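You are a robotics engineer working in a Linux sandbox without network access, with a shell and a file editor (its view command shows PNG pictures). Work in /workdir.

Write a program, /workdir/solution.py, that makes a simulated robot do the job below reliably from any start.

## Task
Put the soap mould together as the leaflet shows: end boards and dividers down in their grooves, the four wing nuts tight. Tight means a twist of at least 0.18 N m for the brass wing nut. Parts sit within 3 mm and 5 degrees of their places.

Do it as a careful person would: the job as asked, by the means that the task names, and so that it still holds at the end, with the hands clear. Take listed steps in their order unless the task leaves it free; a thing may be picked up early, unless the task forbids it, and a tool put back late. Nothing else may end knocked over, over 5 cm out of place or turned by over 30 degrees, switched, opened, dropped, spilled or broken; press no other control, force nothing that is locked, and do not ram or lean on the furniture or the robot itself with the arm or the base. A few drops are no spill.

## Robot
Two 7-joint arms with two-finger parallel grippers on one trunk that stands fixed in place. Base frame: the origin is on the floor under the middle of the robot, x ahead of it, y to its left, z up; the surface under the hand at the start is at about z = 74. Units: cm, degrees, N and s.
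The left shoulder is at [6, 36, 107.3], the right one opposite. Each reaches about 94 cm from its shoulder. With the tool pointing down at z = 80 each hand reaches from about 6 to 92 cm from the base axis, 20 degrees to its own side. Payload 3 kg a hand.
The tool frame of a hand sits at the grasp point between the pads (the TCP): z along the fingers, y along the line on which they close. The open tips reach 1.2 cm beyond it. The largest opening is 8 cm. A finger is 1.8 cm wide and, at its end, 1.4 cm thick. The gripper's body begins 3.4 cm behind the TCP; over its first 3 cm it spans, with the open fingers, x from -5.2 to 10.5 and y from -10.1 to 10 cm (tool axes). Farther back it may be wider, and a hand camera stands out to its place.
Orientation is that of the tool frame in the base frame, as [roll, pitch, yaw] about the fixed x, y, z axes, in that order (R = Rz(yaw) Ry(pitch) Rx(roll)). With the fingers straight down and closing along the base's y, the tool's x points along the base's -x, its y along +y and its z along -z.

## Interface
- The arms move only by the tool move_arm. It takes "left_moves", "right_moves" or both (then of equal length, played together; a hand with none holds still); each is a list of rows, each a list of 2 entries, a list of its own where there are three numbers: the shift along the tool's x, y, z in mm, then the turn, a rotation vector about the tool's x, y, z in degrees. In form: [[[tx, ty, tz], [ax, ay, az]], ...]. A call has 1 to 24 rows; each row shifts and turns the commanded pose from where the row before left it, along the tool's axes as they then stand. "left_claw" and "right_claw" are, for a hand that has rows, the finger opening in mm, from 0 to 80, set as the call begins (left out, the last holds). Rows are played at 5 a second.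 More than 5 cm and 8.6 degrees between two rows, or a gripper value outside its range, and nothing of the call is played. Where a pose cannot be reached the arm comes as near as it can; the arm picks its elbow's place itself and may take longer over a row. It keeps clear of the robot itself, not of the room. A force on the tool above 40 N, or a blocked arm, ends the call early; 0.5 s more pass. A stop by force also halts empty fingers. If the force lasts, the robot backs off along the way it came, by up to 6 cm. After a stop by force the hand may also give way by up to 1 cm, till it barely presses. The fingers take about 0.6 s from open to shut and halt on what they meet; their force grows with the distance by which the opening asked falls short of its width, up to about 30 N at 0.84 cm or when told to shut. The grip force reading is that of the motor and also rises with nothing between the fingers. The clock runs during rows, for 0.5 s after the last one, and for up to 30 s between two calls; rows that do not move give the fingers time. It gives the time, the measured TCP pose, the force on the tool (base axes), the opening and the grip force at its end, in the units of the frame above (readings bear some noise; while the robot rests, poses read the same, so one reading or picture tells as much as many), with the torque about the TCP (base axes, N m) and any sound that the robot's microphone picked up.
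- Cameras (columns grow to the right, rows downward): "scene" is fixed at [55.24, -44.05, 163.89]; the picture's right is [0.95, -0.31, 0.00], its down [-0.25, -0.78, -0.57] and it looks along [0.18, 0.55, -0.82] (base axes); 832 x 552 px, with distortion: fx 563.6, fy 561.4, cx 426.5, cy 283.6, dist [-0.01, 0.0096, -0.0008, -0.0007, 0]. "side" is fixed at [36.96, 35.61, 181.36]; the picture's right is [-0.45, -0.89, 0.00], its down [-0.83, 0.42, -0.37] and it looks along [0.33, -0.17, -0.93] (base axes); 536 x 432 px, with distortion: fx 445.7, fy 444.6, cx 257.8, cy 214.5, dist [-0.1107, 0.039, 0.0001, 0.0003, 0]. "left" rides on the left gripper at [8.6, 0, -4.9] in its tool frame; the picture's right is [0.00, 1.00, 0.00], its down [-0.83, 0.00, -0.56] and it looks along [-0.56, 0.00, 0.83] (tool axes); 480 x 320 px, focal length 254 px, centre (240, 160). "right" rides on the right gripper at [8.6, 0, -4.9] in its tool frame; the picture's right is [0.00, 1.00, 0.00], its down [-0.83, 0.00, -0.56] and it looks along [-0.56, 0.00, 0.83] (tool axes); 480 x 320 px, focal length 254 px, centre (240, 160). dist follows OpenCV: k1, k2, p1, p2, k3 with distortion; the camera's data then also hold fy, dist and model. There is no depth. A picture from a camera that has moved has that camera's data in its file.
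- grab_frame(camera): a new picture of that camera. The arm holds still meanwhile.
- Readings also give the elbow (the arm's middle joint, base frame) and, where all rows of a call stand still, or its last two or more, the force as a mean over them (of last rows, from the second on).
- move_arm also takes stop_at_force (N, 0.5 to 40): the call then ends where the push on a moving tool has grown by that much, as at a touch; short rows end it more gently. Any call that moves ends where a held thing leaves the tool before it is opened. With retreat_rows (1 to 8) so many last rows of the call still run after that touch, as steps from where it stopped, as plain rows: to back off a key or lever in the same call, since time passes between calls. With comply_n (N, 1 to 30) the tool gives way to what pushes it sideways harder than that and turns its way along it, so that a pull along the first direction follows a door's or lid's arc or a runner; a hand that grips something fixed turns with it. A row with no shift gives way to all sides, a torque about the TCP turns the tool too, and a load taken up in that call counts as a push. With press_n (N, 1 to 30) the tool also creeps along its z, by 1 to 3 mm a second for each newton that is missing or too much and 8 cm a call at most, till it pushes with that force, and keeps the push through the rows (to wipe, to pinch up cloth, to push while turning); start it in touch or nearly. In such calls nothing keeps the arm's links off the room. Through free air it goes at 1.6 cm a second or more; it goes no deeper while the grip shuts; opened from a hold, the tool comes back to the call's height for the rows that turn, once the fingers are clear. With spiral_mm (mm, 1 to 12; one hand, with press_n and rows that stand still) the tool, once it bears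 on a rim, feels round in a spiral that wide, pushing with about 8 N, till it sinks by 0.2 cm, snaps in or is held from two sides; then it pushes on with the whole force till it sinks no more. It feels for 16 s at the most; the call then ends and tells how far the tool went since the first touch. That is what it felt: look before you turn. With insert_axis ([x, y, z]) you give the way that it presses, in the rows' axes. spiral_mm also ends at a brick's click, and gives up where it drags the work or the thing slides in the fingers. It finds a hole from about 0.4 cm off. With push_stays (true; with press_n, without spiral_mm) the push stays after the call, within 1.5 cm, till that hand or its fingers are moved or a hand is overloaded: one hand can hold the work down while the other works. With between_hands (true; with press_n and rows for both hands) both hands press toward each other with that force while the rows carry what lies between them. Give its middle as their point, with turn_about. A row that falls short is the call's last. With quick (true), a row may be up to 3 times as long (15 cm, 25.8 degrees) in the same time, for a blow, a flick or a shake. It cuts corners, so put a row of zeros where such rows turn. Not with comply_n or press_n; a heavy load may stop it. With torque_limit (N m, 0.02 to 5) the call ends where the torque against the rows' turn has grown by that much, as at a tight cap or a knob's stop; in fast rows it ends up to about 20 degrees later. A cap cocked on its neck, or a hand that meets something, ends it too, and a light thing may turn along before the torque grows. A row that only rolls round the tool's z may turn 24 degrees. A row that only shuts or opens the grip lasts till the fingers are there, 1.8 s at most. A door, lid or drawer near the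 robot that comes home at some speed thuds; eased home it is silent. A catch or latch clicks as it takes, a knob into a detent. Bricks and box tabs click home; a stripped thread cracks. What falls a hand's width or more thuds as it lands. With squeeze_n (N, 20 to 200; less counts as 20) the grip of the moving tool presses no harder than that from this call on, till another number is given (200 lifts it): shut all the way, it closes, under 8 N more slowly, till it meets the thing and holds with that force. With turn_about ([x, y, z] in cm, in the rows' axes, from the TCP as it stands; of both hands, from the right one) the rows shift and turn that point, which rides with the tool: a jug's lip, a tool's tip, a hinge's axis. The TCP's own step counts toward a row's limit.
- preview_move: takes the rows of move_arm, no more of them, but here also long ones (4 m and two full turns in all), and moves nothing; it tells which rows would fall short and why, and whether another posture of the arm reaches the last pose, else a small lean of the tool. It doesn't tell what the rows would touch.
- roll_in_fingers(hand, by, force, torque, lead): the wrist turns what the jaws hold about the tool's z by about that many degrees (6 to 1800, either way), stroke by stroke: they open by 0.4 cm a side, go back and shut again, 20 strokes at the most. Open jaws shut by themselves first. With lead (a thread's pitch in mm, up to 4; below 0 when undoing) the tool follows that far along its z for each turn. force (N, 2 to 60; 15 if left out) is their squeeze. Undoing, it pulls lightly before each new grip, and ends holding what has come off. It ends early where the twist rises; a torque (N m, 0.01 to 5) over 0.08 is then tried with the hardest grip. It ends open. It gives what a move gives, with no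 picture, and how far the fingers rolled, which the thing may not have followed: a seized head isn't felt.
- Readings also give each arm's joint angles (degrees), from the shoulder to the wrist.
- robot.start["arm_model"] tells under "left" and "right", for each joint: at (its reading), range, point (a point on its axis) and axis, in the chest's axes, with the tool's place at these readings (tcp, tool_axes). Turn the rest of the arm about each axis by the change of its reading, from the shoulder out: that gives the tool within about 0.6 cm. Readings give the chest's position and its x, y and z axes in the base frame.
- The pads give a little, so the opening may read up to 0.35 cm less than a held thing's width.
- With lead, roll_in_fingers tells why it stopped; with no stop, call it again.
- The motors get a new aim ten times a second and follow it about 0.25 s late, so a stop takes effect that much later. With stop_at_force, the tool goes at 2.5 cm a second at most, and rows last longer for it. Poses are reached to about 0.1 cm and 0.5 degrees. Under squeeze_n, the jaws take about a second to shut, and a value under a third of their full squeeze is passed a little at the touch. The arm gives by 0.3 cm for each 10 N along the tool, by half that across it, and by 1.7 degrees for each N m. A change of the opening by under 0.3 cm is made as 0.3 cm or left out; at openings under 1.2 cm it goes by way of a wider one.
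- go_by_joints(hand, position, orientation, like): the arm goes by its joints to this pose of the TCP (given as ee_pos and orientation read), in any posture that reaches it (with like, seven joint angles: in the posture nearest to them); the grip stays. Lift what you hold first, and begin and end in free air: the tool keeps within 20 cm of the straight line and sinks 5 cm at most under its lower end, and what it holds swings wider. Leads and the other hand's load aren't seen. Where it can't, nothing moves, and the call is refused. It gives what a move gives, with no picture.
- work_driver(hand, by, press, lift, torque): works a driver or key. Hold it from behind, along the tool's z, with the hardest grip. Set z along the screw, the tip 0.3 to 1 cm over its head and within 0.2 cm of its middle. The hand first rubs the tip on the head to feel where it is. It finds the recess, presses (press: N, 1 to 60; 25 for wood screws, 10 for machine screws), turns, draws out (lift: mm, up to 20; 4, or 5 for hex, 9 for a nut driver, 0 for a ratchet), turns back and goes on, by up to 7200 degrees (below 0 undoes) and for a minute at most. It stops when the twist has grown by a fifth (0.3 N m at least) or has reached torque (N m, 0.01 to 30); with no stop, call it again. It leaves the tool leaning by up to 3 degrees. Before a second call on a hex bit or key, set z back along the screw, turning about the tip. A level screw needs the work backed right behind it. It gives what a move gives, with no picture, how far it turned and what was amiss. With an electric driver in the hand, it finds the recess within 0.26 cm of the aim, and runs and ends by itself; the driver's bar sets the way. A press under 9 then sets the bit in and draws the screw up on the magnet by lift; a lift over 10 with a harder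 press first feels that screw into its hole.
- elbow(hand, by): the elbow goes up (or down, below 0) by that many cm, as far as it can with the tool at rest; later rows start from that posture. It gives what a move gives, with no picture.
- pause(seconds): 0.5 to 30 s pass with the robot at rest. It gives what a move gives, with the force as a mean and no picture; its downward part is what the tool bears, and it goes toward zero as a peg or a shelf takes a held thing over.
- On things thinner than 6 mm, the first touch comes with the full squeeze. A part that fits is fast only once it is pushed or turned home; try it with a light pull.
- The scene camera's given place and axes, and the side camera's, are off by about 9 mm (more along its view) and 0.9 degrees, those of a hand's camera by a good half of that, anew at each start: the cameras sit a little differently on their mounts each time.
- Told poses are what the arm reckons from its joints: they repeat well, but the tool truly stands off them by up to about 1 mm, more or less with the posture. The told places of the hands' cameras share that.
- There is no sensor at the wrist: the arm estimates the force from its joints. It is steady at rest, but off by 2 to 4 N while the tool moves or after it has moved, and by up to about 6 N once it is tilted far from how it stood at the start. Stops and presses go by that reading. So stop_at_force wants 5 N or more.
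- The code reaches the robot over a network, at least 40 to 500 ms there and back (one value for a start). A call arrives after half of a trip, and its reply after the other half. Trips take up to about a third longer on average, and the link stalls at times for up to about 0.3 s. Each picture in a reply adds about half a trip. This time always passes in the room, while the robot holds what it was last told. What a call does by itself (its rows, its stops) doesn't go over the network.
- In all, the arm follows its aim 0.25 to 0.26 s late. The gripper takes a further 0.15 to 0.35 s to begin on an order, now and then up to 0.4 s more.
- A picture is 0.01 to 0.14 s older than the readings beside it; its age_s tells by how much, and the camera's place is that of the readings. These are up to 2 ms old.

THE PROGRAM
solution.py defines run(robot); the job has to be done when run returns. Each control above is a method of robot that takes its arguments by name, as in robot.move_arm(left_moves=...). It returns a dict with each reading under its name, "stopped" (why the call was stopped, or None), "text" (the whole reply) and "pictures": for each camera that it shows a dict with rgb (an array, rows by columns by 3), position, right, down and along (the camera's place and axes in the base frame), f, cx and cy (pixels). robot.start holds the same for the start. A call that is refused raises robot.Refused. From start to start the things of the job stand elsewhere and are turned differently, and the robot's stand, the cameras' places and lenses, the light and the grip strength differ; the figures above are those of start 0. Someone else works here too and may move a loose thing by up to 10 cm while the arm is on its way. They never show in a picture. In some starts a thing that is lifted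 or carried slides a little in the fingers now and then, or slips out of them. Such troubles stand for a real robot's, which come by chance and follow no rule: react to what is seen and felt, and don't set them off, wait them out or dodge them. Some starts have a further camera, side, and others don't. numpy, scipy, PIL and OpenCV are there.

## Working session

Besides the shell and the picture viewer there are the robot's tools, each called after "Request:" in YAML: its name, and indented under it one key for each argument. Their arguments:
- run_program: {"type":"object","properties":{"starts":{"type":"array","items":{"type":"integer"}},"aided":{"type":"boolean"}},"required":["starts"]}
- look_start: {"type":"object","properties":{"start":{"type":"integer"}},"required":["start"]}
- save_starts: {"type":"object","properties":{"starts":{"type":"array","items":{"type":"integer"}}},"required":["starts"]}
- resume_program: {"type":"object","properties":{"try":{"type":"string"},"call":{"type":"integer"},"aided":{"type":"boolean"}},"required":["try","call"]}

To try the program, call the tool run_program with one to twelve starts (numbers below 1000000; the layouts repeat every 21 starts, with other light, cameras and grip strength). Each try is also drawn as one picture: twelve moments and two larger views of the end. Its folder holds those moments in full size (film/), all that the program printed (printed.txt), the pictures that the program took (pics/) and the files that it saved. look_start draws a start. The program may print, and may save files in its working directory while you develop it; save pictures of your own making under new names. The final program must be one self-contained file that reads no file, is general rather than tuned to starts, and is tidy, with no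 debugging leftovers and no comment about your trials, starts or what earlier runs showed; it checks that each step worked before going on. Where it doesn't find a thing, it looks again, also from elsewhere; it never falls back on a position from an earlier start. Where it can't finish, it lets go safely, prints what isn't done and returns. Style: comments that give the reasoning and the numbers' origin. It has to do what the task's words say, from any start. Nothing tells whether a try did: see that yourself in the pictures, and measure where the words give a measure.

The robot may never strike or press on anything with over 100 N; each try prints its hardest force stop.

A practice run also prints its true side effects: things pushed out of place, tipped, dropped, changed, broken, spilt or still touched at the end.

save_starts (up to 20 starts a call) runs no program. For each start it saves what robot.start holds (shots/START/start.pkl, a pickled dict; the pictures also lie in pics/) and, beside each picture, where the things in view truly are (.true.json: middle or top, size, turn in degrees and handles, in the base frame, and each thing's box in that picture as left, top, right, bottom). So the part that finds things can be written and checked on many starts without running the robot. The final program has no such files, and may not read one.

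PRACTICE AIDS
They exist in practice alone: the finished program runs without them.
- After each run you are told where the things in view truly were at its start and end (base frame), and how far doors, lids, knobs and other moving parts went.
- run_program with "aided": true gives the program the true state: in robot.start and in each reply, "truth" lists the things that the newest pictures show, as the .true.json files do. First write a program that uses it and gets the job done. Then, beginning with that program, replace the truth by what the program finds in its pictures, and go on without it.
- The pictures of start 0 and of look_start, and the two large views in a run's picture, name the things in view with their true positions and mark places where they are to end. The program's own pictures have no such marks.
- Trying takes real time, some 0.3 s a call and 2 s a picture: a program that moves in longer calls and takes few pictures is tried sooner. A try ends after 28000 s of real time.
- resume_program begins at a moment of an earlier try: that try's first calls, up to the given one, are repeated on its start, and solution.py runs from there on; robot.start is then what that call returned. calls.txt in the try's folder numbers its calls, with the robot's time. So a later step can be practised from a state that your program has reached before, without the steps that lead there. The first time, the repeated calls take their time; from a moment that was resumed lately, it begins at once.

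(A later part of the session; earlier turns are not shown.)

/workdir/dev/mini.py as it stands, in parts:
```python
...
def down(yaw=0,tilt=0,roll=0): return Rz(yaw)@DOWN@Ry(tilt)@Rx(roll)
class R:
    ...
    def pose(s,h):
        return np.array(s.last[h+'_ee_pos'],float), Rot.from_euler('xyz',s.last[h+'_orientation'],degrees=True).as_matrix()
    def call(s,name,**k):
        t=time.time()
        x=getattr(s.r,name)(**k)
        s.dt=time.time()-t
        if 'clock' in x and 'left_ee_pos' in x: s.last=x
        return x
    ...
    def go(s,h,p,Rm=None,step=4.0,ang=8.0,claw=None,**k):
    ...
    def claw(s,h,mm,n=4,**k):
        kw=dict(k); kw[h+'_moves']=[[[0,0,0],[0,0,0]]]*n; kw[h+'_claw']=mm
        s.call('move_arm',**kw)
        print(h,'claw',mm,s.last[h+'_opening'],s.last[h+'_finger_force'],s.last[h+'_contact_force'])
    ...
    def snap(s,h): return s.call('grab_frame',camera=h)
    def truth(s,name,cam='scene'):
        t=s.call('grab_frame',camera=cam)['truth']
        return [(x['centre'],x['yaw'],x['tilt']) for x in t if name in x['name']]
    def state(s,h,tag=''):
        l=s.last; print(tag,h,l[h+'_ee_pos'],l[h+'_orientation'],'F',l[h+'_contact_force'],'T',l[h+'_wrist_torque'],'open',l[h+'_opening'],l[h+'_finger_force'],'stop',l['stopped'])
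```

View /tmp/a.png

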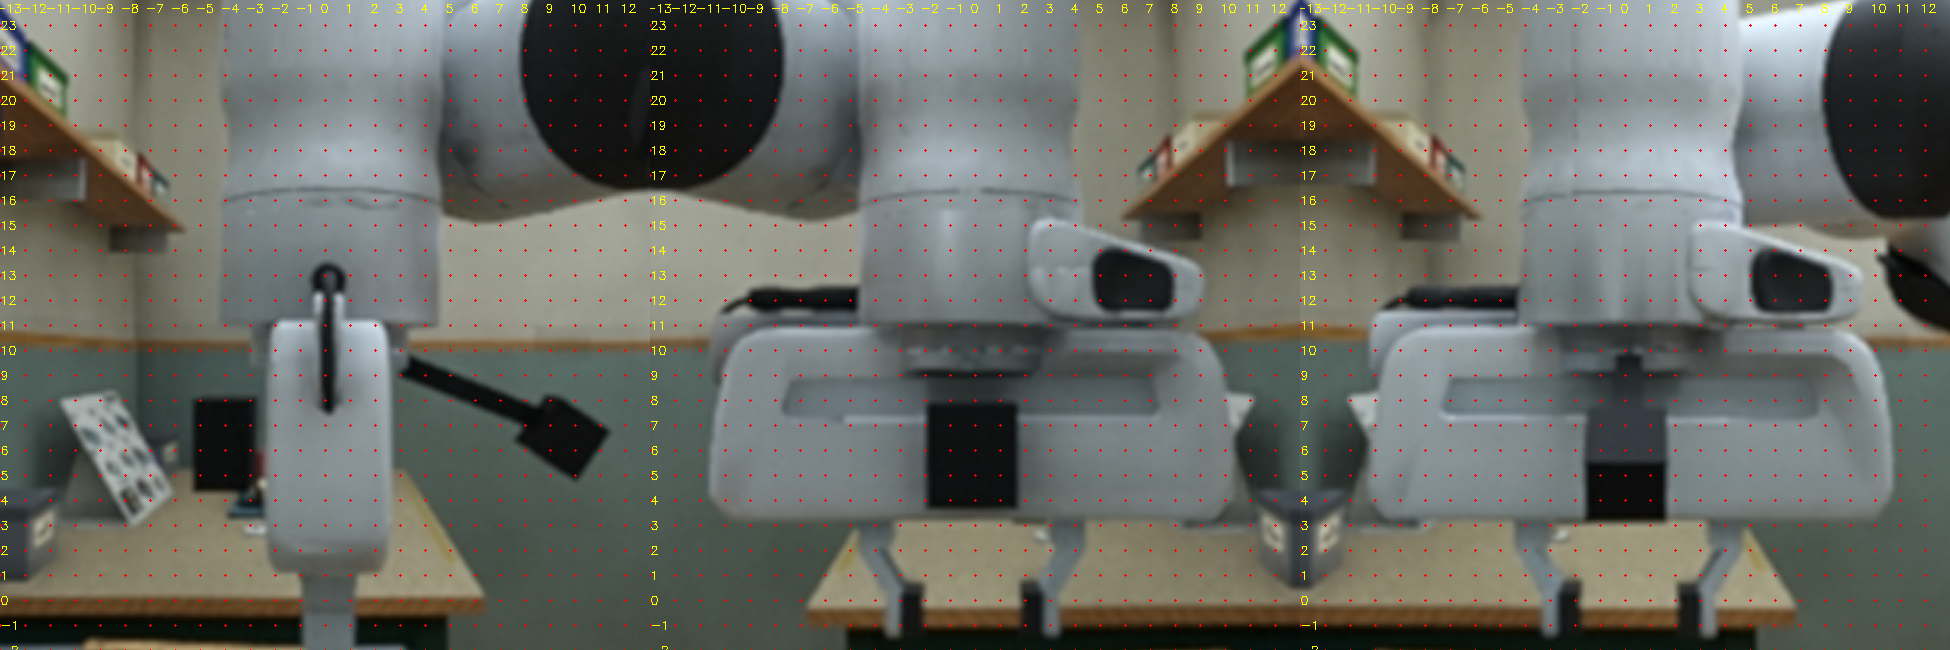

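```bash
mkdir -p /workdir/src; cd /workdir
cat > dev/kin0.py <<'E'
import numpy as np,pickle
from scipy.spatial.transform import Rotation as Rot
np.set_printoptions(precision=1,suppress=True,linewidth=200)
exec(open('dev/mini.py').read())
def rod(a,t):
    K=np.array([[0,-a[2],a[1]],[a[2],0,-a[0]],[-a[1],a[0],0]]);return np.eye(3)+np.sin(t)*K+(1-np.cos(t))*K@K
class Kin:
    def __init__(s,st,h):
        m=st['arm_model'][h];o=np.array(st['chest position'])
        s.at=np.array(m['at']);s.rng=np.array(m['range']);s.pt=np.array(m['point'])+o;s.ax=np.array(m['axis']);s.ax/=np.linalg.norm(s.ax,axis=1)[:,None]
        s.tcp=np.array(m['tcp'])+o;s.R=np.array(m['tool_axes']).T
    def fk(s,q):
        R=np.eye(3);t=np.zeros(3);P=[];A=[]
        for i in range(7):
            P.append(R@s.pt[i]+t);A.append(R@s.ax[i])
            D=rod(s.ax[i],np.radians(q[i]-s.at[i]));t=t+R@(s.pt[i]-D@s.pt[i]);R=R@D
        return R@s.tcp+t,R@s.R,np.array(P),np.array(A)
    def ik(s,p,Rm,q,n=60):
        q=np.array(q,float)
        for k in range(n):
            pp,RR,P,A=s.fk(q);e=np.r_[p-pp,30*Rot.from_matrix(Rm@RR.T).as_rotvec()]
            if np.linalg.norm(e)<0.02:break
            J=np.r_[np.cross(A,pp-P).T,30*A.T]
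            e*=min(1,10/np.linalg.norm(e))
            q=np.clip(q+np.degrees(J.T@np.linalg.solve(J@J.T+4*np.eye(6),e)),s.rng[:,0]+2,s.rng[:,1]-2)
        return q,np.linalg.norm(e)
if __name__=='__main__':
  st=pickle.load(open('shots/0/start.pkl','rb'))
  for h,tg,az in (('left',[63.4,48.1,80.7],0),('left',[60,8,82.3],0),('left',[60,8,82.3],20),('left',[60,8,82.3],-20),('right',[60,0,82.3],0)):
    k=Kin(st,h);q=k.at
    sg=-1 if h=='left' else 1
    for y in np.linspace(0,sg*180+az,20): q,e=k.ik(np.array(tg)+[0,0,5],down(y),q)
    print(h,tg,az,q,e)
    for t in np.linspace(0,90,19):
        q,e=k.ik(np.array(tg),down(y,t),q)
        if t in(45,70,90): print('  ',t,q,round(e,2),k.fk(q)[2][[3,4]].ravel())
E
python3 dev/kin0.py
```

```text
left [63.4, 48.1, 80.7] 0 [ -38.1   27.4   26.4  118.9  -19.5   37.9 -178.8] 0.0005973390483396413
   45.0 [ -30.1   39.8   12.9  135.9  -13.2  -31.  -189.7] 4.42 [ 29.8  47.7 126.4  42.5  46.6  89.3]
   70.0 [ -52.6   57.4   30.9  139.8  -19.6  -31.  -207. ] 10.0 [ 27.8  57.6 118.4  36.9  43.3  83. ]
   90.0 [ -59.7   68.8   29.9  141.4  -35.1  -31.  -207. ] 10.0 [ 25.7  61.6 112.   31.9  42.2  78.5]
left [60, 8, 82.3] 0 [ -15.4   35.5   45.4  112.7  -34.9   46.3 -130.1] 0.0004423891347721796
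   45.0 [  13.2   30.5   14.5  120.6 -119.8   27.   -43.8] 0.0 [ 27.9  28.8 130.5  49.9  14.1 101.4]
   70.0 [  18.7   32.3   15.4  127.8 -140.4   57.7  -20.8] 0.0 [ 27.7  26.4 129.7  43.4  11.1  97.1]
   90.0 [  24.7   39.8   13.   129.3 -145.5   85.1  -13.4] 0.0 [ 29.2  23.3 126.4  39.3  10.   90.9]
left [60, 8, 82.3] 20 [ -12.5   33.9   42.   113.   -31.8   45.1 -112. ] 0.00039108167615902335
   45.0 [ 20.6  30.8  11.5 119.8 -96.1  38.3 -45.5] 0.0 [ 27.1  26.3 130.3  48.2  10.4 101.3]
   70.0 [  31.3   34.8    8.4  121.7 -112.6   63.2  -25.4] 0.0 [ 26.5  22.1 128.6  43.    5.8  96.9]
   90.0 [  39.    43.     5.2  119.7 -117.    85.2  -17.1] 0.0 [ 26.9  18.1 124.8  39.7   3.3  90.7]
left [60, 8, 82.3] -20 [ -18.2   37.4   48.7  112.4  -38.1   47.7 -148.2] 0.0005058941301667388
   45.0 [  -5.4   35.1   29.7  118.4 -143.9   19.4  -46.6] 0.01 [ 30.3  34.2 129.   52.4  17.6 101.2]
   70.0 [   9.1   31.7   18.8  129.5 -162.    51.2  -14.1] 4.1 [ 28.5  29.7 130.1  45.1  15.6  97.4]
   90.0 [  59.    41.2  -24.3  132.1 -160.    75.9   11.7] 0.0 [ 22.6  15.1 126.1  39.9  13.4  90.9]
right [60, 0, 82.3] 0 [  -1.3   39.1   39.2  103.2  -31.8   49.2 -126.9] 0.0004129303961173793
   45.0 [  30.3   34.4    4.2  112.8 -105.6   26.   -49.1] 0.0 [ 27.  -23.1 128.7  49.4  -6.6 101. ]
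   70.0 [  38.5   36.3    2.9  117.8 -128.6   52.9  -22.6] 0.0 [ 25.6 -19.9 127.9  43.3  -3.4  97. ]
   90.0 [  44.8   43.2    0.7  118.5 -133.2   77.6  -13.6] 0.0 [ 25.5 -16.4 124.7  39.3  -2.1  90.8]
```

```bash
cd /workdir; cat > dev/e5.py <<'E'
def run(robot):
    r=R(robot)
    r.go('right',[45,-40,104],down(0))
    Rp=down(-10,-12); W=np.array([76.44,34.16,74.44]); w=np.array([0.3,0,0.94])
    p=W-Rp@w
    r.go('left',p+[0,0,6],Rp,claw=50)
    r.go('left',p+[0,0,1],Rp,step=2)
    r.go('left',p,Rp,step=0.5); r.state('left'); r.snap('left')
    r.claw('left',0,6); r.snap('left')
    r.go('left',p+[0,0,10],step=2); r.state('left'); print(r.truth('nut','left'))
    S=np.array([63.4,48.1,79.2])
    r.go('left',[60,45,88],down(-70))
    r.go('left',[60,45,88],down(-135)); print(r.last['left_joint angles'])
    r.go('left',[60,45,88],down(-135,45),ang=5); print(r.last['left_joint angles'])
    Rs=down(-135,90)
    p=S+[0,0,1.585]-Rs@w
    r.go('left',p+[0,0,3],Rs,ang=5); print(r.last['left_joint angles']); print(r.truth('nut','left'))
    r.go('left',p+[0,0,0.6],Rs,step=1); r.state('left')
    r.go('left',p+[0,0,-0.5],Rs,step=0.1,stop_at_force=6); r.state('left'); print(p); print(r.truth('nut','left'));r.snap('scene')
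    r.claw('left',55,5); print(r.truth('nut','left'))
    r.go('left',p-Rs@[0,0,4]+[0,0,2],Rs,step=2); print(r.truth('nut','left'))
    r.go('left',[60,45,90],down(-135,45),ang=5)
    r.go('left',[60,45,90],down(-135),ang=5)
    t=[x for x in r.truth('nut','left') if x[0][2]>78][0]; print(t)
    c=np.array(t[0]); c[2]=79.2
    yaw=(t[1]-90+135+90)%180-90-135
    r.go('left',c+[0,0,4],down(yaw)); r.snap('left')
    r.go('left',c+[0,0,1.8],down(yaw),step=1); r.snap('left')
    r.claw('left',0,6); r.snap('left')
    r.go('left',c+[0,0,8],step=2); print(r.truth('nut','left')); r.state('left')
    a=np.radians(-40);st=np.array([69.6,13.1,81.7])+np.array([np.cos(a),np.sin(a),0])*-12.8+np.array([-np.sin(a),np.cos(a),0])*4.7
    print(st)
    r.go('left',st+[0,0,5],down(-40))
    r.go('left',st+[0,0,2.1],down(-40),step=1); print(r.truth('nut','left')); r.state('left')
E
cat dev/mini.py dev/e5.py > solution.py
```

```text
(no output)
```

Request:
run_program:
  starts: [0]
  aided: true

```text
start 0: the program ran to its end; ended at 44 s after 36 calls; force stops 0; side effects: mould nut is still touched; picture: runs/008_start0/film.png
truly, at the start (base frame, cm): mould base middle [69.6, 13.1, 77.8], turned -40.0 degrees; mould side middle [75.0, 48.7, 76.6], turned 3.0 degrees; mould side middle [71.6, 65.2, 76.6], turned -174.0 degrees; end board middle [68.3, -9.6, 77.4], turned -63.0 degrees; mould divider middle [70.0, -13.2, 78.3], turned -63.0 degrees; mould divider middle [71.8, -16.8, 78.3], turned -63.0 degrees; mould divider middle [73.6, -20.3, 78.3], turned -63.0 degrees; mould divider middle [75.4, -23.9, 78.3], turned -63.0 degrees; end board middle [77.2, -27.5, 77.4], turned -63.0 degrees; brass wing nut middle [83.1, 39.7, 74.6], turned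 -178.0 degrees; brass wing nut middle [67.0, 55.1, 74.6], turned 113.0 degrees; brass wing nut middle [76.8, 34.1, 74.6], turned -100.0 degrees; brass wing nut middle [91.5, 13.3, 74.6], turned 28.0 degrees; slotted block middle [72.7, -18.5, 75.2], turned -63.0 degrees
truly, at the end (base frame, cm): mould base middle [69.6, 13.1, 77.8], turned -40.0 degrees; mould side middle [75.0, 48.7, 76.6], turned 3.0 degrees; mould side middle [71.6, 65.2, 76.6], turned -174.0 degrees; end board middle [68.3, -9.6, 77.4], turned -63.0 degrees; mould divider middle [70.0, -13.2, 78.3], turned -63.0 degrees; mould divider middle [71.8, -16.8, 78.3], turned -63.0 degrees; mould divider middle [73.6, -20.3, 78.3], turned -63.0 degrees; mould divider middle [75.4, -23.9, 78.3], turned -63.0 degrees; end board middle [77.2, -27.5, 77.4], turned -63.0 degrees; brass wing nut middle [83.1, 39.7, 74.6], turned -178.0 degrees; brass wing nut middle [67.0, 55.1, 74.6], turned 113.0 degrees; brass wing nut middle [62.7, 24.9, 83.0], turned -130.0 degrees; brass wing nut middle [91.5, 13.3, 74.6], turned 28.0 degrees
 left [76.61, 34.19, 75.52] [180.0, 12.3, 169.9] F [0.3, 0.3, -1.4] T [0.05, 0.12, 0.1] open 5.0 0.1 stop None
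left claw 0 3.73 30.0 [0.2, 0.2, -1.4]
 left [76.53, 34.17, 85.32] [180.0, 12.2, 169.9] F [1.6, -0.4, -1.3] T [0.11, 0.25, -0.01] open 3.73 29.6 stop None
[([83.1, 39.7, 74.6], -178.0, 114), ([67.0, 55.1, 74.6], 113.0, 114), ([76.8, 34.1, 84.4], -101.0, 114), ([91.5, 13.3, 74.6], 28.0, 114)]
[-33.5, 18.2, 23.6, 127.8, -12.1, 35.7, -135.8]
[-5.4, 14.9, -2.9, 134.1, -105.8, 25.6, -44.4]
[6.0, 36.1, -2.6, 132.0, -130.4, 81.3, -8.0]
[([83.1, 39.7, 74.6], -178.0, 114), ([67.0, 55.1, 74.6], 113.0, 114), ([63.4, 48.0, 83.4], 135.0, 12), ([91.5, 13.3, 74.6], 28.0, 114)]
 left [62.79, 47.46, 81.07] [9.3, -90.0, -144.4] F [-0.6, -0.3, -3.3] T [0.46, -0.18, 0.23] open 3.73 29.9 stop None
left go [62.74 47.44 79.98] err [-0.01 -0.08  0.44] [-0.  0. -0.] F [1.4, -1.6, -3.1] open 3.73 stop stopped in row 9 (left hand): the force on the tool changed by as much as was asked; the commanded pose now lies on the row's line, as far along as the tool got t 24.3 dt 2.1 []
 left [62.73, 47.36, 80.42] [0.8, -90.0, -135.8] F [1.4, -1.6, -3.1] T [0.49, -0.24, 0.53] open 3.73 30.2 stop stopped in row 9 (left hand): the force on the tool changed by as much as was asked; the commanded pose now lies on the row's line, as far along as the tool got
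[62.73531963 47.43531963 80.485     ]
[([83.1, 39.7, 74.6], -178.0, 114), ([67.0, 55.1, 74.6], 113.0, 114), ([63.3, 48.0, 80.4], 135.0, 12), ([91.5, 13.3, 74.6], 28.0, 114)]
left claw 55 5.54 0.0 [1.5, -1.6, -3.5]
[([83.1, 39.7, 74.6], -178.0, 114), ([67.0, 55.1, 74.6], 113.0, 114), ([63.1, 47.8, 80.2], 133.0, 0), ([91.5, 13.3, 74.6], 28.0, 114)]
[([83.1, 39.7, 74.6], -178.0, 114), ([67.0, 55.1, 74.6], 113.0, 114), ([63.1, 47.8, 80.2], 133.0, 0), ([91.5, 13.3, 74.6], 28.0, 114)]
([63.1, 47.8, 80.2], 133.0, 0)
left claw 0 3.73 30.0 [-2.9, 0.0, -0.4]
[([83.1, 39.7, 74.6], -178.0, 114), ([67.0, 55.1, 74.6], 113.0, 114), ([63.1, 47.9, 86.4], 133.0, 0), ([91.5, 13.3, 74.6], 28.0, 114)]
 left [63.07, 47.8, 87.17] [180.0, 0.0, 43.2] F [-1.0, -0.6, -2.4] T [0.2, -0.09, -0.04] open 3.73 30.1 stop None
[62.81573289 24.92809029 81.7       ]
[([83.1, 39.7, 74.6], -178.0, 114), ([67.0, 55.1, 74.6], 113.0, 114), ([62.7, 24.9, 83.0], -130.0, 0), ([91.5, 13.3, 74.6], 28.0, 114)]
 left [62.76, 24.88, 83.75] [-179.8, 0.2, 140.1] F [-1.4, 0.4, -1.2] T [0.07, 0.0, 0.16] open 3.73 29.9 stop None
```

```bash
cd /workdir; cat >> dev/mini.py <<'E'
    def say(s,x):
        skip=('clock','left_','right_','chest','left joints','right joints')
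        print('   >>',' | '.join(l for l in x['text'].split('\n') if not l.startswith(skip)),'t',x.get('clock'),'dt %.1f'%s.dt)
Z=[[0,0,0],[0,0,0]]
E
cat > dev/e6.py <<'E'
def run(robot):
    r=R(robot); r.call('pause',seconds=0.5)
    def nut(): print('   nut',[x for x in r.truth('nut','left') if x[0][2]>78])
    r.say(r.call('move_arm',left_moves=[Z]*5,press_n=8,spiral_mm=3)); r.state('left'); nut(); r.snap('left')
    r.say(r.call('move_arm',left_moves=[[[0,0,0],[0,0,15]]]*8,press_n=8)); r.state('left'); nut()
    r.say(r.call('roll_in_fingers',hand='left',by=720,force=20,lead=1.25)); r.state('left'); nut()
    r.say(r.call('roll_in_fingers',hand='left',by=1800,force=20,lead=1.25,torque=0.25)); r.state('left'); nut()
    r.say(r.call('roll_in_fingers',hand='left',by=1800,force=20,lead=1.25,torque=0.25)); r.state('left'); nut()
E
cat dev/mini.py dev/e6.py > solution.py
```

```text
(no output)
```

Request:
resume_program:
  try: "runs/008_start0"
  call: 36
  aided: true

```text
start 0: the program ran to its end; ended at 210 s after 12 calls; force stops 0; side effects: mould nut is still touched; picture: runs/009_start0/film.png
truly, at the start (base frame, cm): mould base middle [69.6, 13.1, 77.8], turned -40.0 degrees; mould side middle [75.0, 48.7, 76.6], turned 3.0 degrees; mould side middle [71.6, 65.2, 76.6], turned -174.0 degrees; end board middle [68.3, -9.6, 77.4], turned -63.0 degrees; mould divider middle [70.0, -13.2, 78.3], turned -63.0 degrees; mould divider middle [71.8, -16.8, 78.3], turned -63.0 degrees; mould divider middle [73.6, -20.3, 78.3], turned -63.0 degrees; mould divider middle [75.4, -23.9, 78.3], turned -63.0 degrees; end board middle [77.2, -27.5, 77.4], turned -63.0 degrees; brass wing nut middle [83.1, 39.7, 74.6], turned -178.0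 degrees; brass wing nut middle [67.0, 55.1, 74.6], turned 113.0 degrees; brass wing nut middle [76.8, 34.1, 74.6], turned -100.0 degrees; brass wing nut middle [91.5, 13.3, 74.6], turned 28.0 degrees; slotted block middle [72.7, -18.5, 75.2], turned -63.0 degrees
truly, at the end (base frame, cm): mould base middle [69.4, 14.0, 77.8], turned -39.0 degrees; mould side middle [75.0, 48.7, 76.6], turned 3.0 degrees; mould side middle [71.6, 65.2, 76.6], turned -174.0 degrees; end board middle [68.3, -9.6, 77.4], turned -63.0 degrees; mould divider middle [70.0, -13.2, 78.3], turned -63.0 degrees; mould divider middle [71.8, -16.8, 78.3], turned -63.0 degrees; mould divider middle [73.6, -20.3, 78.3], turned -63.0 degrees; mould divider middle [75.4, -23.9, 78.3], turned -63.0 degrees; end board middle [77.2, -27.5, 77.4], turned -63.0 degrees; brass wing nut middle [83.1, 39.7, 74.6], turned -178.0 degrees; brass wing nut middle [67.0, 55.1, 74.6], turned 113.0 degrees; brass wing nut middle [62.4, 25.7, 82.0], turned -168.0 degrees; brass wing nut middle [91.5, 13.3, 74.6], turned 28.0 degrees
   >> the left tool went since the first touch: [-0.02, 0.18, -0.6] t 61.9 dt 22.4
 left [62.77, 25.07, 82.83] [-179.9, 0.3, 141.8] F [-6.2, -0.6, 8.5] T [-0.17, -0.1, 0.05] open 3.75 30.0 stop None
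   nut [([62.7, 25.1, 82.7], -127.0, 0)]
   >>  t 64.3 dt 2.8
 left [62.65, 25.2, 82.78] [179.8, 0.0, 20.9] F [-7.5, -0.4, 6.4] T [0.02, -0.02, 0.09] open 3.75 30.4 stop None
   nut [([62.7, 25.2, 82.6], 112.0, 0)]
   >> fingers rolled: 720.0 | strokes: 5 t 116.5 dt 45.8
 left [62.59, 25.43, 82.58] [180.0, 0.3, 20.7] F [-1.3, 0.3, -1.7] T [0.04, 0.0, -0.01] open 5.78 0.1 stop None
   nut [([62.6, 25.4, 82.4], 112.0, 0)]
   >> fingers rolled: 980.0 | strokes: 6 t 182.2 dt 53.0
 left [62.41, 25.7, 82.26] [-179.6, 0.2, -59.5] F [-0.7, 0.9, -1.0] T [0.0, -0.06, -0.01] open 5.75 0.0 stop None
   nut [([62.4, 25.7, 82.0], -148.0, 0)]
   >> fingers rolled: 63.0 | strokes: 2 | stopped: the grip shut on nothing t 210.3 dt 20.8
 left [62.4, 25.7, 82.01] [179.9, -0.1, 36.5] F [-0.8, -0.2, 0.0] T [0.1, -0.03, 0.11] open 1.38 30.3 stop the grip shut on nothing
   nut [([62.4, 25.7, 82.0], -168.0, 0)]
```

```bash
cd /workdir; cat >> dev/mini.py <<'E'
def campose(p):
    C=np.array([p['right'],p['down'],p['along']]).T
    a=np.radians(34.22)
    M=np.array([[0,1,0],[-np.cos(a),0,-np.sin(a)],[-np.sin(a),0,np.cos(a)]]).T
    Rt=C@M.T
    return np.array(p['position'])-Rt@[8.6,0,-4.9],Rt
E
cat > dev/e7.py <<'E'
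def run(robot):
    r=R(robot); r.call('pause',seconds=0.5)
    def nut(tag=''):
        x=r.snap('left'); p,_=campose(x['pictures']['left'])
        print(tag,np.round(p,2),'F',r.last['left_contact_force'],'T',r.last['left_wrist_torque'],'nut',[(t['centre'],t['yaw'],t['tilt']) for t in x['truth'] if t['centre'][2]>78 and 'nut' in t['name']],[(t['centre'],t['yaw']) for t in x['truth'] if 'base' in t['name']])
    p0,R0=r.pose('left')
    nut('start')
    for off in ((0.35,0),(0.2,0),(0.1,0.0),(0.05,0.05)):
        r.go('left',p0+[off[0],off[1],0],R0)
        for k in range(5):
            r.call('move_arm',left_moves=[[[0,0,1.0 if k else 2.0],[0,0,0]],Z,Z]); 
            print('    ',r.last['left_ee_pos'],r.last['left_contact_force'])
            if r.last['left_contact_force'][2]>5: break
        nut(str(off))
        if off!=(0.05,0.05): r.go('left',r.pose('left')[0]+[0,0,0.6],R0)
    r.call('move_arm',left_moves=[[[0,0,0.07],[0,0,20]]]*6); nut('turn120')
    r.call('move_arm',left_moves=[[[0,0,-3],[0,0,0]],Z,Z]); nut('lift3')
    r.call('move_arm',left_moves=[[[0,0,-2],[0,0,0]],Z,Z]); nut('lift5')
E
cat dev/mini.py dev/e7.py > solution.py
```

```text
(no output)
```

Request:
resume_program:
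  try: "runs/008_start0"
  call: 36
  aided: true

```text
start 0: the program ran to its end; ended at 79 s after 39 calls; force stops 0; side effects: mould nut is still touched; picture: runs/010_start0/film.png
truly, at the start (base frame, cm): mould base middle [69.6, 13.1, 77.8], turned -40.0 degrees; mould side middle [75.0, 48.7, 76.6], turned 3.0 degrees; mould side middle [71.6, 65.2, 76.6], turned -174.0 degrees; end board middle [68.3, -9.6, 77.4], turned -63.0 degrees; mould divider middle [70.0, -13.2, 78.3], turned -63.0 degrees; mould divider middle [71.8, -16.8, 78.3], turned -63.0 degrees; mould divider middle [73.6, -20.3, 78.3], turned -63.0 degrees; mould divider middle [75.4, -23.9, 78.3], turned -63.0 degrees; end board middle [77.2, -27.5, 77.4], turned -63.0 degrees; brass wing nut middle [83.1, 39.7, 74.6], turned -178.0 degrees; brass wing nut middle [67.0, 55.1, 74.6], turned 113.0 degrees; brass wing nut middle [76.8, 34.1, 74.6], turned -100.0 degrees; brass wing nut middle [91.5, 13.3, 74.6], turned 28.0 degrees; slotted block middle [72.7, -18.5, 75.2], turned -63.0 degrees
truly, at the end (base frame, cm): mould base middle [69.7, 13.3, 77.9], turned -40.0 degrees; mould side middle [75.0, 48.7, 76.6], turned 3.0 degrees; mould side middle [71.6, 65.2, 76.6], turned -174.0 degrees; end board middle [68.3, -9.6, 77.4], turned -63.0 degrees; mould divider middle [70.0, -13.2, 78.3], turned -63.0 degrees; mould divider middle [71.8, -16.8, 78.3], turned -63.0 degrees; mould divider middle [73.6, -20.3, 78.3], turned -63.0 degrees; mould divider middle [75.4, -23.9, 78.3], turned -63.0 degrees; end board middle [77.2, -27.5, 77.4], turned -63.0 degrees; brass wing nut middle [83.1, 39.7, 74.6], turned -178.0 degrees; brass wing nut middle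 [67.0, 55.1, 74.6], turned 113.0 degrees; brass wing nut middle [62.9, 25.1, 82.7], turned 109.0 degrees; brass wing nut middle [91.5, 13.3, 74.6], turned 28.0 degrees
start [62.81 24.94 83.76] F [-1.9, 0.6, -1.5] T [0.01, -0.03, 0.18] nut [([62.7, 25.0, 83.0], -130.0, 0)] [([69.6, 13.1, 77.8], -40.0)]
     [63.12, 24.9, 83.54] [-2.3, 0.1, -1.2]
     [63.13, 24.91, 83.48] [-1.1, 0.8, 0.5]
     [63.13, 24.91, 83.47] [-1.4, 1.0, 2.1]
     [63.14, 24.91, 83.47] [-2.2, 1.2, 4.3]
     [63.16, 24.9, 83.47] [-2.8, 1.4, 6.2]
(0.35, 0) [63.2  24.92 83.48] F [-2.8, 1.4, 6.2] T [-0.14, 0.0, 0.15] nut [([63.1, 24.9, 82.7], -130.0, 1)] [([69.6, 13.1, 77.8], -40.0)]
left go [63.16 24.9  84.07] err [-0.03  0.01 -0.38] [0. 0. 0.] F [-1.5, 0.1, 0.0] open 3.73 stop None t 52.4 dt 0.7 []
     [62.95, 24.97, 83.52] [-3.1, 1.2, -2.8]
     [62.93, 24.96, 83.52] [-2.9, 2.5, -1.7]
     [62.93, 24.96, 83.52] [-3.4, 3.2, 0.4]
     [62.93, 24.96, 83.52] [-4.6, 3.4, 2.6]
     [62.93, 24.96, 83.51] [-5.5, 3.5, 4.6]
(0.2, 0) [62.97 25.   83.55] F [-5.5, 3.5, 4.6] T [0.09, -0.1, 0.14] nut [([62.8, 25.0, 82.7], -131.0, 0)] [([69.7, 13.3, 77.8], -40.0)]
left go [62.93 24.96 84.11] err [ 0.   -0.06 -0.44] [ 0.   0.1 -0. ] F [-1.0, -0.4, -4.3] open 3.73 stop None t 59.9 dt 1.0 []
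     [62.89, 24.88, 83.64] [-0.8, 1.0, -0.7]
     [62.88, 24.89, 83.55] [-1.5, 1.2, -1.6]
     [62.9, 24.89, 83.55] [-1.4, 1.2, 0.9]
     [62.89, 24.9, 83.51] [-2.1, 0.9, 2.9]
     [62.9, 24.89, 83.51] [-2.8, 1.0, 5.4]
(0.1, 0.0) [62.94 24.96 83.53] F [-2.8, 1.0, 5.4] T [0.0, -0.04, 0.08] nut [([62.8, 25.0, 82.7], -131.0, 0)] [([69.7, 13.2, 77.8], -39.0)]
left go [62.9  24.89 84.11] err [-0.05  0.   -0.33] [0. 0. 0.] F [-1.5, 1.0, -2.7] open 3.73 stop None t 67.6 dt 0.9 []
     [62.76, 24.91, 83.69] [0.2, -0.1, 0.8]
     [62.78, 24.93, 83.5] [-0.3, -0.1, 0.6]
     [62.79, 24.92, 83.5] [-0.3, -0.2, 2.7]
     [62.8, 24.92, 83.5] [-1.1, 0.2, 4.9]
     [62.82, 24.91, 83.49] [-1.5, 0.3, 6.8]
(0.05, 0.05) [62.87 24.95 83.53] F [-1.5, 0.3, 6.8] T [0.07, 0.05, 0.12] nut [([62.7, 25.0, 82.7], -131.0, 0)] [([69.6, 13.2, 77.8], -39.0)]
turn120 [62.66 24.99 83.45] F [-7.9, -0.2, 8.9] T [0.16, -0.03, 0.23] nut [([62.7, 25.0, 82.6], 109.0, 0)] [([69.6, 13.2, 77.9], -39.0)]
lift3 [62.76 25.07 83.43] F [-3.0, 1.2, 1.5] T [0.06, 0.02, 0.04] nut [([62.8, 25.1, 82.6], 109.0, 0)] [([69.7, 13.3, 77.8], -40.0)]
lift5 [62.84 25.06 83.52] F [-1.9, 1.7, -3.4] T [0.04, 0.06, -0.03] nut [([62.9, 25.1, 82.7], 109.0, 0)] [([69.7, 13.3, 77.9], -40.0)]
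```

```bash
cd /workdir
cat > src/a_core.py <<'E'
"""Puts the soap mould together: sides, end boards, dividers, wing nuts.

Lengths are in cm and angles in degrees, in the robot's base frame.
"""
import itertools

import cv2
import numpy as np
from scipy import ndimage, sparse
from scipy.optimize import least_squares
from scipy.sparse.csgraph import dijkstra
from scipy.spatial.transform import Rotation

# ---------------------------------------------------------------- the parts
# Sizes as measured in rectified close-ups. The mould's own x runs along it.
TABLE = 74.0
BASE_SIZE = (30.0, 13.2, 1.6)
STUD_X, STUD_Y, STUD_RADIUS, STUD_HEIGHT = 12.8, 4.7, 0.4, 7.7
SIDE_SIZE = (28.8, 2.4, 5.2)
HOLE_RADIUS = 0.45
GROOVE_X = (-10.3, -6.0, -2.0, 2.0, 6.0, 10.3)
GROOVE_WIDTH = (1.12, 0.52, 0.52, 0.52, 0.52, 1.12)
GROOVE_DEPTH = 0.5
BLOCK_SIZE = (24.0, 9.0, 2.4)
SLOT_X = (-10.0, -6.0, -2.0, 2.0, 6.0, 10.0)
SLOT_FLOOR = 0.8
END_SIZE = (1.0, 7.8, 5.2)
DIVIDER_SIZE = (0.4, 7.8, 5.2)
TAB_WIDTH, TAB_HEIGHT = 3.6, 1.8
FLOOR = TABLE + BASE_SIZE[2]
RIM = FLOOR + SIDE_SIZE[2]
STUD_TOP = TABLE + STUD_HEIGHT
# The nut's frame: origin in its bearing face, x along the wings, z up the thread.
WING_TIP = np.array([0.0, 0.0, 1.45])
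NUT_SPAN = 3.8
NUT_LYING_TILT = 114.0
PITCH = 0.125

UP = np.array([0.0, 0.0, 1.0])
STILL = [[0.0, 0.0, 0.0], [0.0, 0.0, 0.0]]


class Failed(Exception):
    """A step did not work; the message says which."""


# ---------------------------------------------------------------- geometry
def unit(v):
    return v / np.maximum(np.linalg.norm(v, axis=-1, keepdims=True), 1e-12)


def wrap(angle, period=360.0):
    return (angle + period / 2) % period - period / 2


def turn(vector):
    return Rotation.from_rotvec(vector, degrees=True).as_matrix()


def turn_vector(R):
    return Rotation.from_matrix(R).as_rotvec(degrees=True)


def heading(v):
    return np.degrees(np.arctan2(v[..., 1], v[..., 0]))


def down(yaw, tilt=0.0):
    """Fingers down. At yaw 0 the camera is on the robot's side and looks ahead;
    a tilt above 0 swings the fingers toward the camera and so raises it."""
    return turn([0, 0, yaw]) @ np.diag([-1.0, 1.0, -1.0]) @ turn([0, tilt, 0])


class Pose:
    def __init__(self, p=(0.0, 0.0, 0.0), R=np.eye(3)):
        self.p, self.R = np.array(p, float), np.array(R, float)

    @staticmethod
    def flat(x, y, z, yaw):
        return Pose([x, y, z], turn([0, 0, yaw]))

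    def __matmul__(self, other):
        return Pose(self.p + self.R @ other.p, self.R @ other.R)

    def __call__(self, points):
        return np.asarray(points, float) @ self.R.T + self.p

    def inverse(self):
        return Pose(-self.R.T @ self.p, self.R.T)

    def shifted(self, by):
        return Pose(self.p + by, self.R)

    def raised(self, by):
        return self.shifted(by * UP)

    def at_height(self, z):
        return self.raised(z - self.p[2])

    @property
    def yaw(self):
        return heading(self.R[:, 0])

    @property
    def lean(self):
        return np.degrees(np.arccos(np.clip(self.R[2, 2], -1, 1)))

    def gap(self, other):
        """Distance and angle to another pose."""
        return np.linalg.norm(self.p - other.p), np.linalg.norm(turn_vector(self.R.T @ other.R))


# The hand camera's nominal place in the tool frame; its columns are right, down, along.
MOUNT = Pose([8.6, 0.0, -4.9], [[0, -0.82688, -0.56238], [1, 0, 0], [0, -0.56238, 0.82688]])


# ---------------------------------------------------------------- kinematics
class Kinematics:
    """The arm as robot.start describes it, to judge poses before going there."""

    # Upper arm and forearm add up to 71.9 cm; near that the arm steers poorly.
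    WRIST_REACH = 70.6

    def __init__(self, model, chest):
        self.at = np.array(model['at'])
        self.low, self.high = np.array(model['range']).T
        self.points = chest(model['point'])
        self.axes = unit(np.array(model['axis']) @ chest.R.T)
        self.tool = chest @ Pose(model['tcp'], np.array(model['tool_axes']).T)
        self.shoulder = self.points[0]
        # Which way joints 1, 3 and 7 turn the hand about the vertical; the arms are mirror images.
        self.spin = np.sign(self.axes[:, 2]) * [1, 0, 1, 0, 0, 0, 1]

    def forward(self, q):
        R, t = np.tile(np.eye(3), (len(q), 1, 1)), np.zeros((len(q), 3))
        points, axes = [], []
        for point, axis, angle in zip(self.points, self.axes, (q - self.at).T):
            points.append(R @ point + t)
            axes.append(R @ axis)
            R = R @ turn(angle[:, None] * axis)
            t = points[-1] - R @ point
        return R @ self.tool.p + t, R @ self.tool.R, np.stack(points, 1), np.stack(axes, 1)

    def solve(self, poses):
        """Elbow-up joint angles for each pose, and whether they lie well within the ranges."""
        p, R = np.array([x.p for x in poses]), np.array([x.R for x in poses])
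        azimuth = heading(p - self.shoulder)
        q = np.tile([0.0, 35.0, 0.0, 100.0, 0.0, 45.0, 0.0], (len(p), 1))
        q[:, 0] = self.spin[0] * azimuth
        q[:, 6] = self.spin[6] * (heading(R[:, :, 1]) - 90 - azimuth)
        # A level hand needs the wrist flipped, to the side on which the fingers point.
        level = R[:, 2, 2] > -0.5
        side = np.sign(wrap(heading(R[:, :, 2]) - azimuth))
        q[level, 4:] = np.c_[-120 * side * self.spin[6], 70 + 0 * side, 0 * side][level]
        for _ in range(25):
            tcp, axes_now, points, axes = self.forward(q)
            error = np.c_[p - tcp, 30 * np.radians(turn_vector(R @ axes_now.transpose(0, 2, 1)))]
            size = np.linalg.norm(error, axis=1)
            J = np.concatenate([np.cross(axes, tcp[:, None] - points), 30 * axes], 2)
            J[:, 2] = 0
            step = error * np.minimum(1, 15 / np.maximum(size, 1e-9))[:, None]
            dq = J @ np.linalg.solve(J.transpose(0, 2, 1) @ J + 2 * np.eye(6), step[..., None])
            q = q + np.degrees(dq[..., 0])
        middle = (self.low[6] + self.high[6]) / 2
        q[:, 6] = wrap(q[:, 6] - middle) + middle
        stretch = np.linalg.norm(points[:, 4] - self.shoulder, axis=1)
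        inside = ((q > self.low + 6) & (q < self.high - 6)).all(1)
        return q, (size < 0.1) & inside & (stretch < self.WRIST_REACH)

    def reaches(self, poses):
        return self.solve(poses)[1]
E
cat > src/b_arm.py <<'E'


# ---------------------------------------------------------------- one arm
class Arm:
    """Moves one hand. Rows are relative, so the commanded pose is kept here as `aim`."""

    def __init__(self, robot, name):
        self.robot, self.name = robot, name
        start = robot.start
        chest = Pose(start['chest position'], np.array(start['chest axes']).T)
        self.kinematics = Kinematics(start['arm_model'][name], chest)
        self.camera = Camera()
        self.sign = 1 if name == 'left' else -1
        self.bias = np.zeros(3)
        self.read(start)
        self.look()
        self.aim = self.pose

    def read(self, reply):
        name = self.name
        R = Rotation.from_euler('xyz', reply[name + '_orientation'], degrees=True).as_matrix()
        self.told = np.array(reply[name + '_ee_pos'])
        self.pose = Pose(self.told + self.bias, R)
        self.joints = np.array(reply[name + '_joint angles'])
        self.opening = reply[name + '_opening']
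        self.force = np.array(reply[name + '_contact_force'])
        self.torque = np.array(reply[name + '_wrist_torque'])
        self.stopped = reply['stopped']

    def look(self):
        """A picture. Its camera data give the tool's pose more finely than the readings do."""
        picture = self.robot.grab_frame(camera=self.name)['pictures'][self.name]
        view = View(picture, self.camera, self.opening)
        self.pose = view.tool
        self.bias += 0.3 * (view.tool.p - self.told - self.bias)
        return view

    def play(self, poses, claw=None, **options):
        """One row for each pose. Returns False if the robot ended the rows early."""
        if claw is not None:
            options[self.name + '_claw'] = 10.0 * claw
        for first in range(0, len(poses), 24):
            rows = []
            for pose in poses[first:first + 24]:
                step = self.aim.inverse() @ pose
                rows.append([np.round(10 * step.p, 4).tolist(), np.round(turn_vector(step.R), 4).tolist()])
                self.aim = pose
            self.read(self.robot.move_arm(**{self.name + '_moves': rows}, **options))
            if self.stopped:
                self.aim = self.pose
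                return False
        return True

    def line(self, start, goal, step=4.5, swing=8.0, twist=None):
        """Poses along a straight line; `twist` is the whole turn about the vertical."""
        if twist is None:
            twist = wrap(heading(goal.R[:, 1]) - heading(start.R[:, 1]))
        rest = turn_vector(start.R.T @ turn([0, 0, -twist]) @ goal.R)
        angle = np.linalg.norm(twist * UP + start.R @ rest) + 0.2 * min(abs(twist), np.linalg.norm(rest))
        count = max(1, int(np.ceil(max(np.linalg.norm(goal.p - start.p) / step, angle / swing))))
        return [Pose(start.p + t * (goal.p - start.p), turn([0, 0, t * twist]) @ start.R @ turn(t * rest))
                for t in np.arange(1, count + 1) / count]

    def twist_to(self, goal):
        """The turn about the vertical that gets there without passing the wrist's end stop."""
        q = self.kinematics.solve([goal])[0][0]
        by_joints = self.kinematics.spin @ (q - self.joints)
        twist = heading(goal.R[:, 1]) - heading(self.aim.R[:, 1])
        return by_joints + wrap(twist - by_joints)

    def move(self, goal, step=4.5, swing=8.0, claw=None, settle=0, **options):
        poses = self.line(self.aim, goal, step, swing) + [goal] * settle
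        return self.play(poses, claw, **options)

    def travel(self, goal, height=90.0, step=4.5, claw=None, settle=0):
        """Up to a clear height, across, and straight down."""
        start = self.aim.at_height(max(self.aim.p[2], height))
        end = goal.at_height(max(goal.p[2], height))
        poses = self.line(self.aim, start, step) if start.p[2] > self.aim.p[2] + 0.01 else []
        poses += self.line(start, end, step, twist=self.twist_to(goal))
        if end.p[2] > goal.p[2] + 0.01:
            poses += [end] + self.line(end, goal, min(step, 3.0))
        arrived = self.play(poses + [goal] * settle, claw)
        if not arrived or self.pose.gap(goal)[0] > 1.0:
            self.aim = self.pose
            raise Failed(f'the {self.name} arm did not get to {np.round(goal.p, 1)}: {self.stopped}')

    def grip(self, opening, rows=4):
        self.play([self.aim] * rows, claw=opening)
        return self.opening

    def park(self):
        """Out of the other arm's way, beside the robot."""
        self.travel(Pose([46.0, 42.0 * self.sign, 103.0], down(0)))
E
cat > src/c_view.py <<'E'


# ---------------------------------------------------------------- pictures
class Camera:
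    def __init__(self):
        self.offset = Pose()


class View:
    def __init__(self, picture, camera, opening):
        self.rgb, self.camera, self.opening = picture['rgb'], camera, opening
        u, _, vt = np.linalg.svd(np.array([picture['right'], picture['down'], picture['along']]).T)
        self.told = Pose(picture['position'], u @ vt)
        self.tool = self.told @ MOUNT.inverse()
        self.f = picture['f']
        self.centre = np.array([picture['cx'], picture['cy']]) - 0.5
E
cat > dev/s1.py <<'E'
import pickle,time
SURVEY={'left':[(60,14,108,0,8),(64,36,110,0,8),(60,58,108,0,8),(70,50,104,-90,15),(68,34,102,-160,20),(66,26,92,-160,10),(66,26,92,-45,0),(68,24,92,70,0),(68,24,103,70,10)],
        'right':[(62,-38,108,0,8),(62,-14,108,0,8),(68,-30,104,90,15),(68,-14,102,170,20),(66,-10,92,170,10),(66,-10,92,60,0),(68,-14,92,-55,0),(68,-16,103,-55,10)]}
def run(robot):
    L,R=Arm(robot,'left'),Arm(robot,'right')
    out={'left':[],'right':[]}
    R.park()
    for a in (L,R):
        for x,y,z,yaw,t in SURVEY[a.name]:
            g=Pose([x,y,z],down(yaw,t))
            q,ok=a.kinematics.solve([g])
            a.travel(g,settle=1)
            r=robot.grab_frame(camera=a.name)
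            out[a.name].append((r['pictures'][a.name],a.opening))
            if not ok[0]: print(a.name,x,y,z,ok,np.round(q[0]),a.joints)
        a.park()
    out['scene']=robot.grab_frame(camera='scene')['pictures']['scene']
    out['start']={k:v for k,v in robot.start.items() if k!='pictures'}
    pickle.dump(out,open('survey.pkl','wb'))
E
cat src/*.py dev/s1.py > solution.py; python3 - <<'E'
exec(open('/workdir/solution.py').read())
import pickle
st=pickle.load(open('/workdir/shots/0/start.pkl','rb'))
np.set_printoptions(precision=1,suppress=True,linewidth=200)
for h in('left','right'):
    k=Kinematics(st['arm_model'][h],Pose(st['chest position'],np.array(st['chest axes']).T))
    ps=[Pose([x,y,z],down(yaw,t)) for x,y,z,yaw,t in SURVEY[h]]+[Pose([60,8 if h=='left' else 0,82.3],down(180,90)),Pose([62.79,47.46,81],down(-135,90))]
    t=time.time();q,ok=k.solve(ps);print(np.c_[q,ok],time.time()-t)
E
```

```text
[[  21.3   10.1    0.   102.7    3.    74.7   20.3    1. ]
 [  -0.     9.3    0.   100.7    0.    78.     0.     1. ]
 [ -21.3   10.1    0.   102.7   -3.    74.6  -20.3    1. ]
 [  -8.8   18.9    0.    98.8  -17.    61.   -90.7    1. ]
 [   2.7    8.1    0.   122.1  -14.4   32.1 -146.3    1. ]
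 [  10.    18.1    0.   120.9   -9.3   32.6 -142.5    1. ]
 [   9.5   20.9    0.   113.9    0.    45.2  -35.5    1. ]
 [  10.9   24.3    0.   108.4    0.    47.3   81.     1. ]
 [   8.4   17.5    0.   101.    10.9   63.9   73.4    1. ]
 [  38.8   39.     0.   128.4 -140.5   80.2   -8.     1. ]
 [   3.3   40.1    0.   129.9 -131.3   83.4   -7.4    1. ]] 0.008452177047729492
[[  -2.     6.5    0.   107.4   -0.3   74.1   -1.9    1. ]
 [  20.6   13.5    0.    98.     2.9   76.    19.7    1. ]
 [   9.4   15.8    0.   102.2  -16.3   65.4  -73.3    1. ]
 [  20.9   14.4    0.   112.7  -17.1   36.8 -136.8    1. ]
 [  24.2   24.8    0.   110.1   -9.3   37.2 -138.8    1. ]
 [  23.4   27.9    0.   102.7    0.    49.5  -36.6    1. ]
 [  19.5   28.5    0.   101.6    0.    49.9   74.5    1. ]
 [  15.4   21.9    0.    94.3   10.2   67.5   66.2    1. ]
 [  45.6   43.2    0.   118.4 -132.9   77.2  -13.4    1. ]
 [  58.9   30.4    0.   133.6 -179.    74.9    7.4    0. ]] 0.007429361343383789
```

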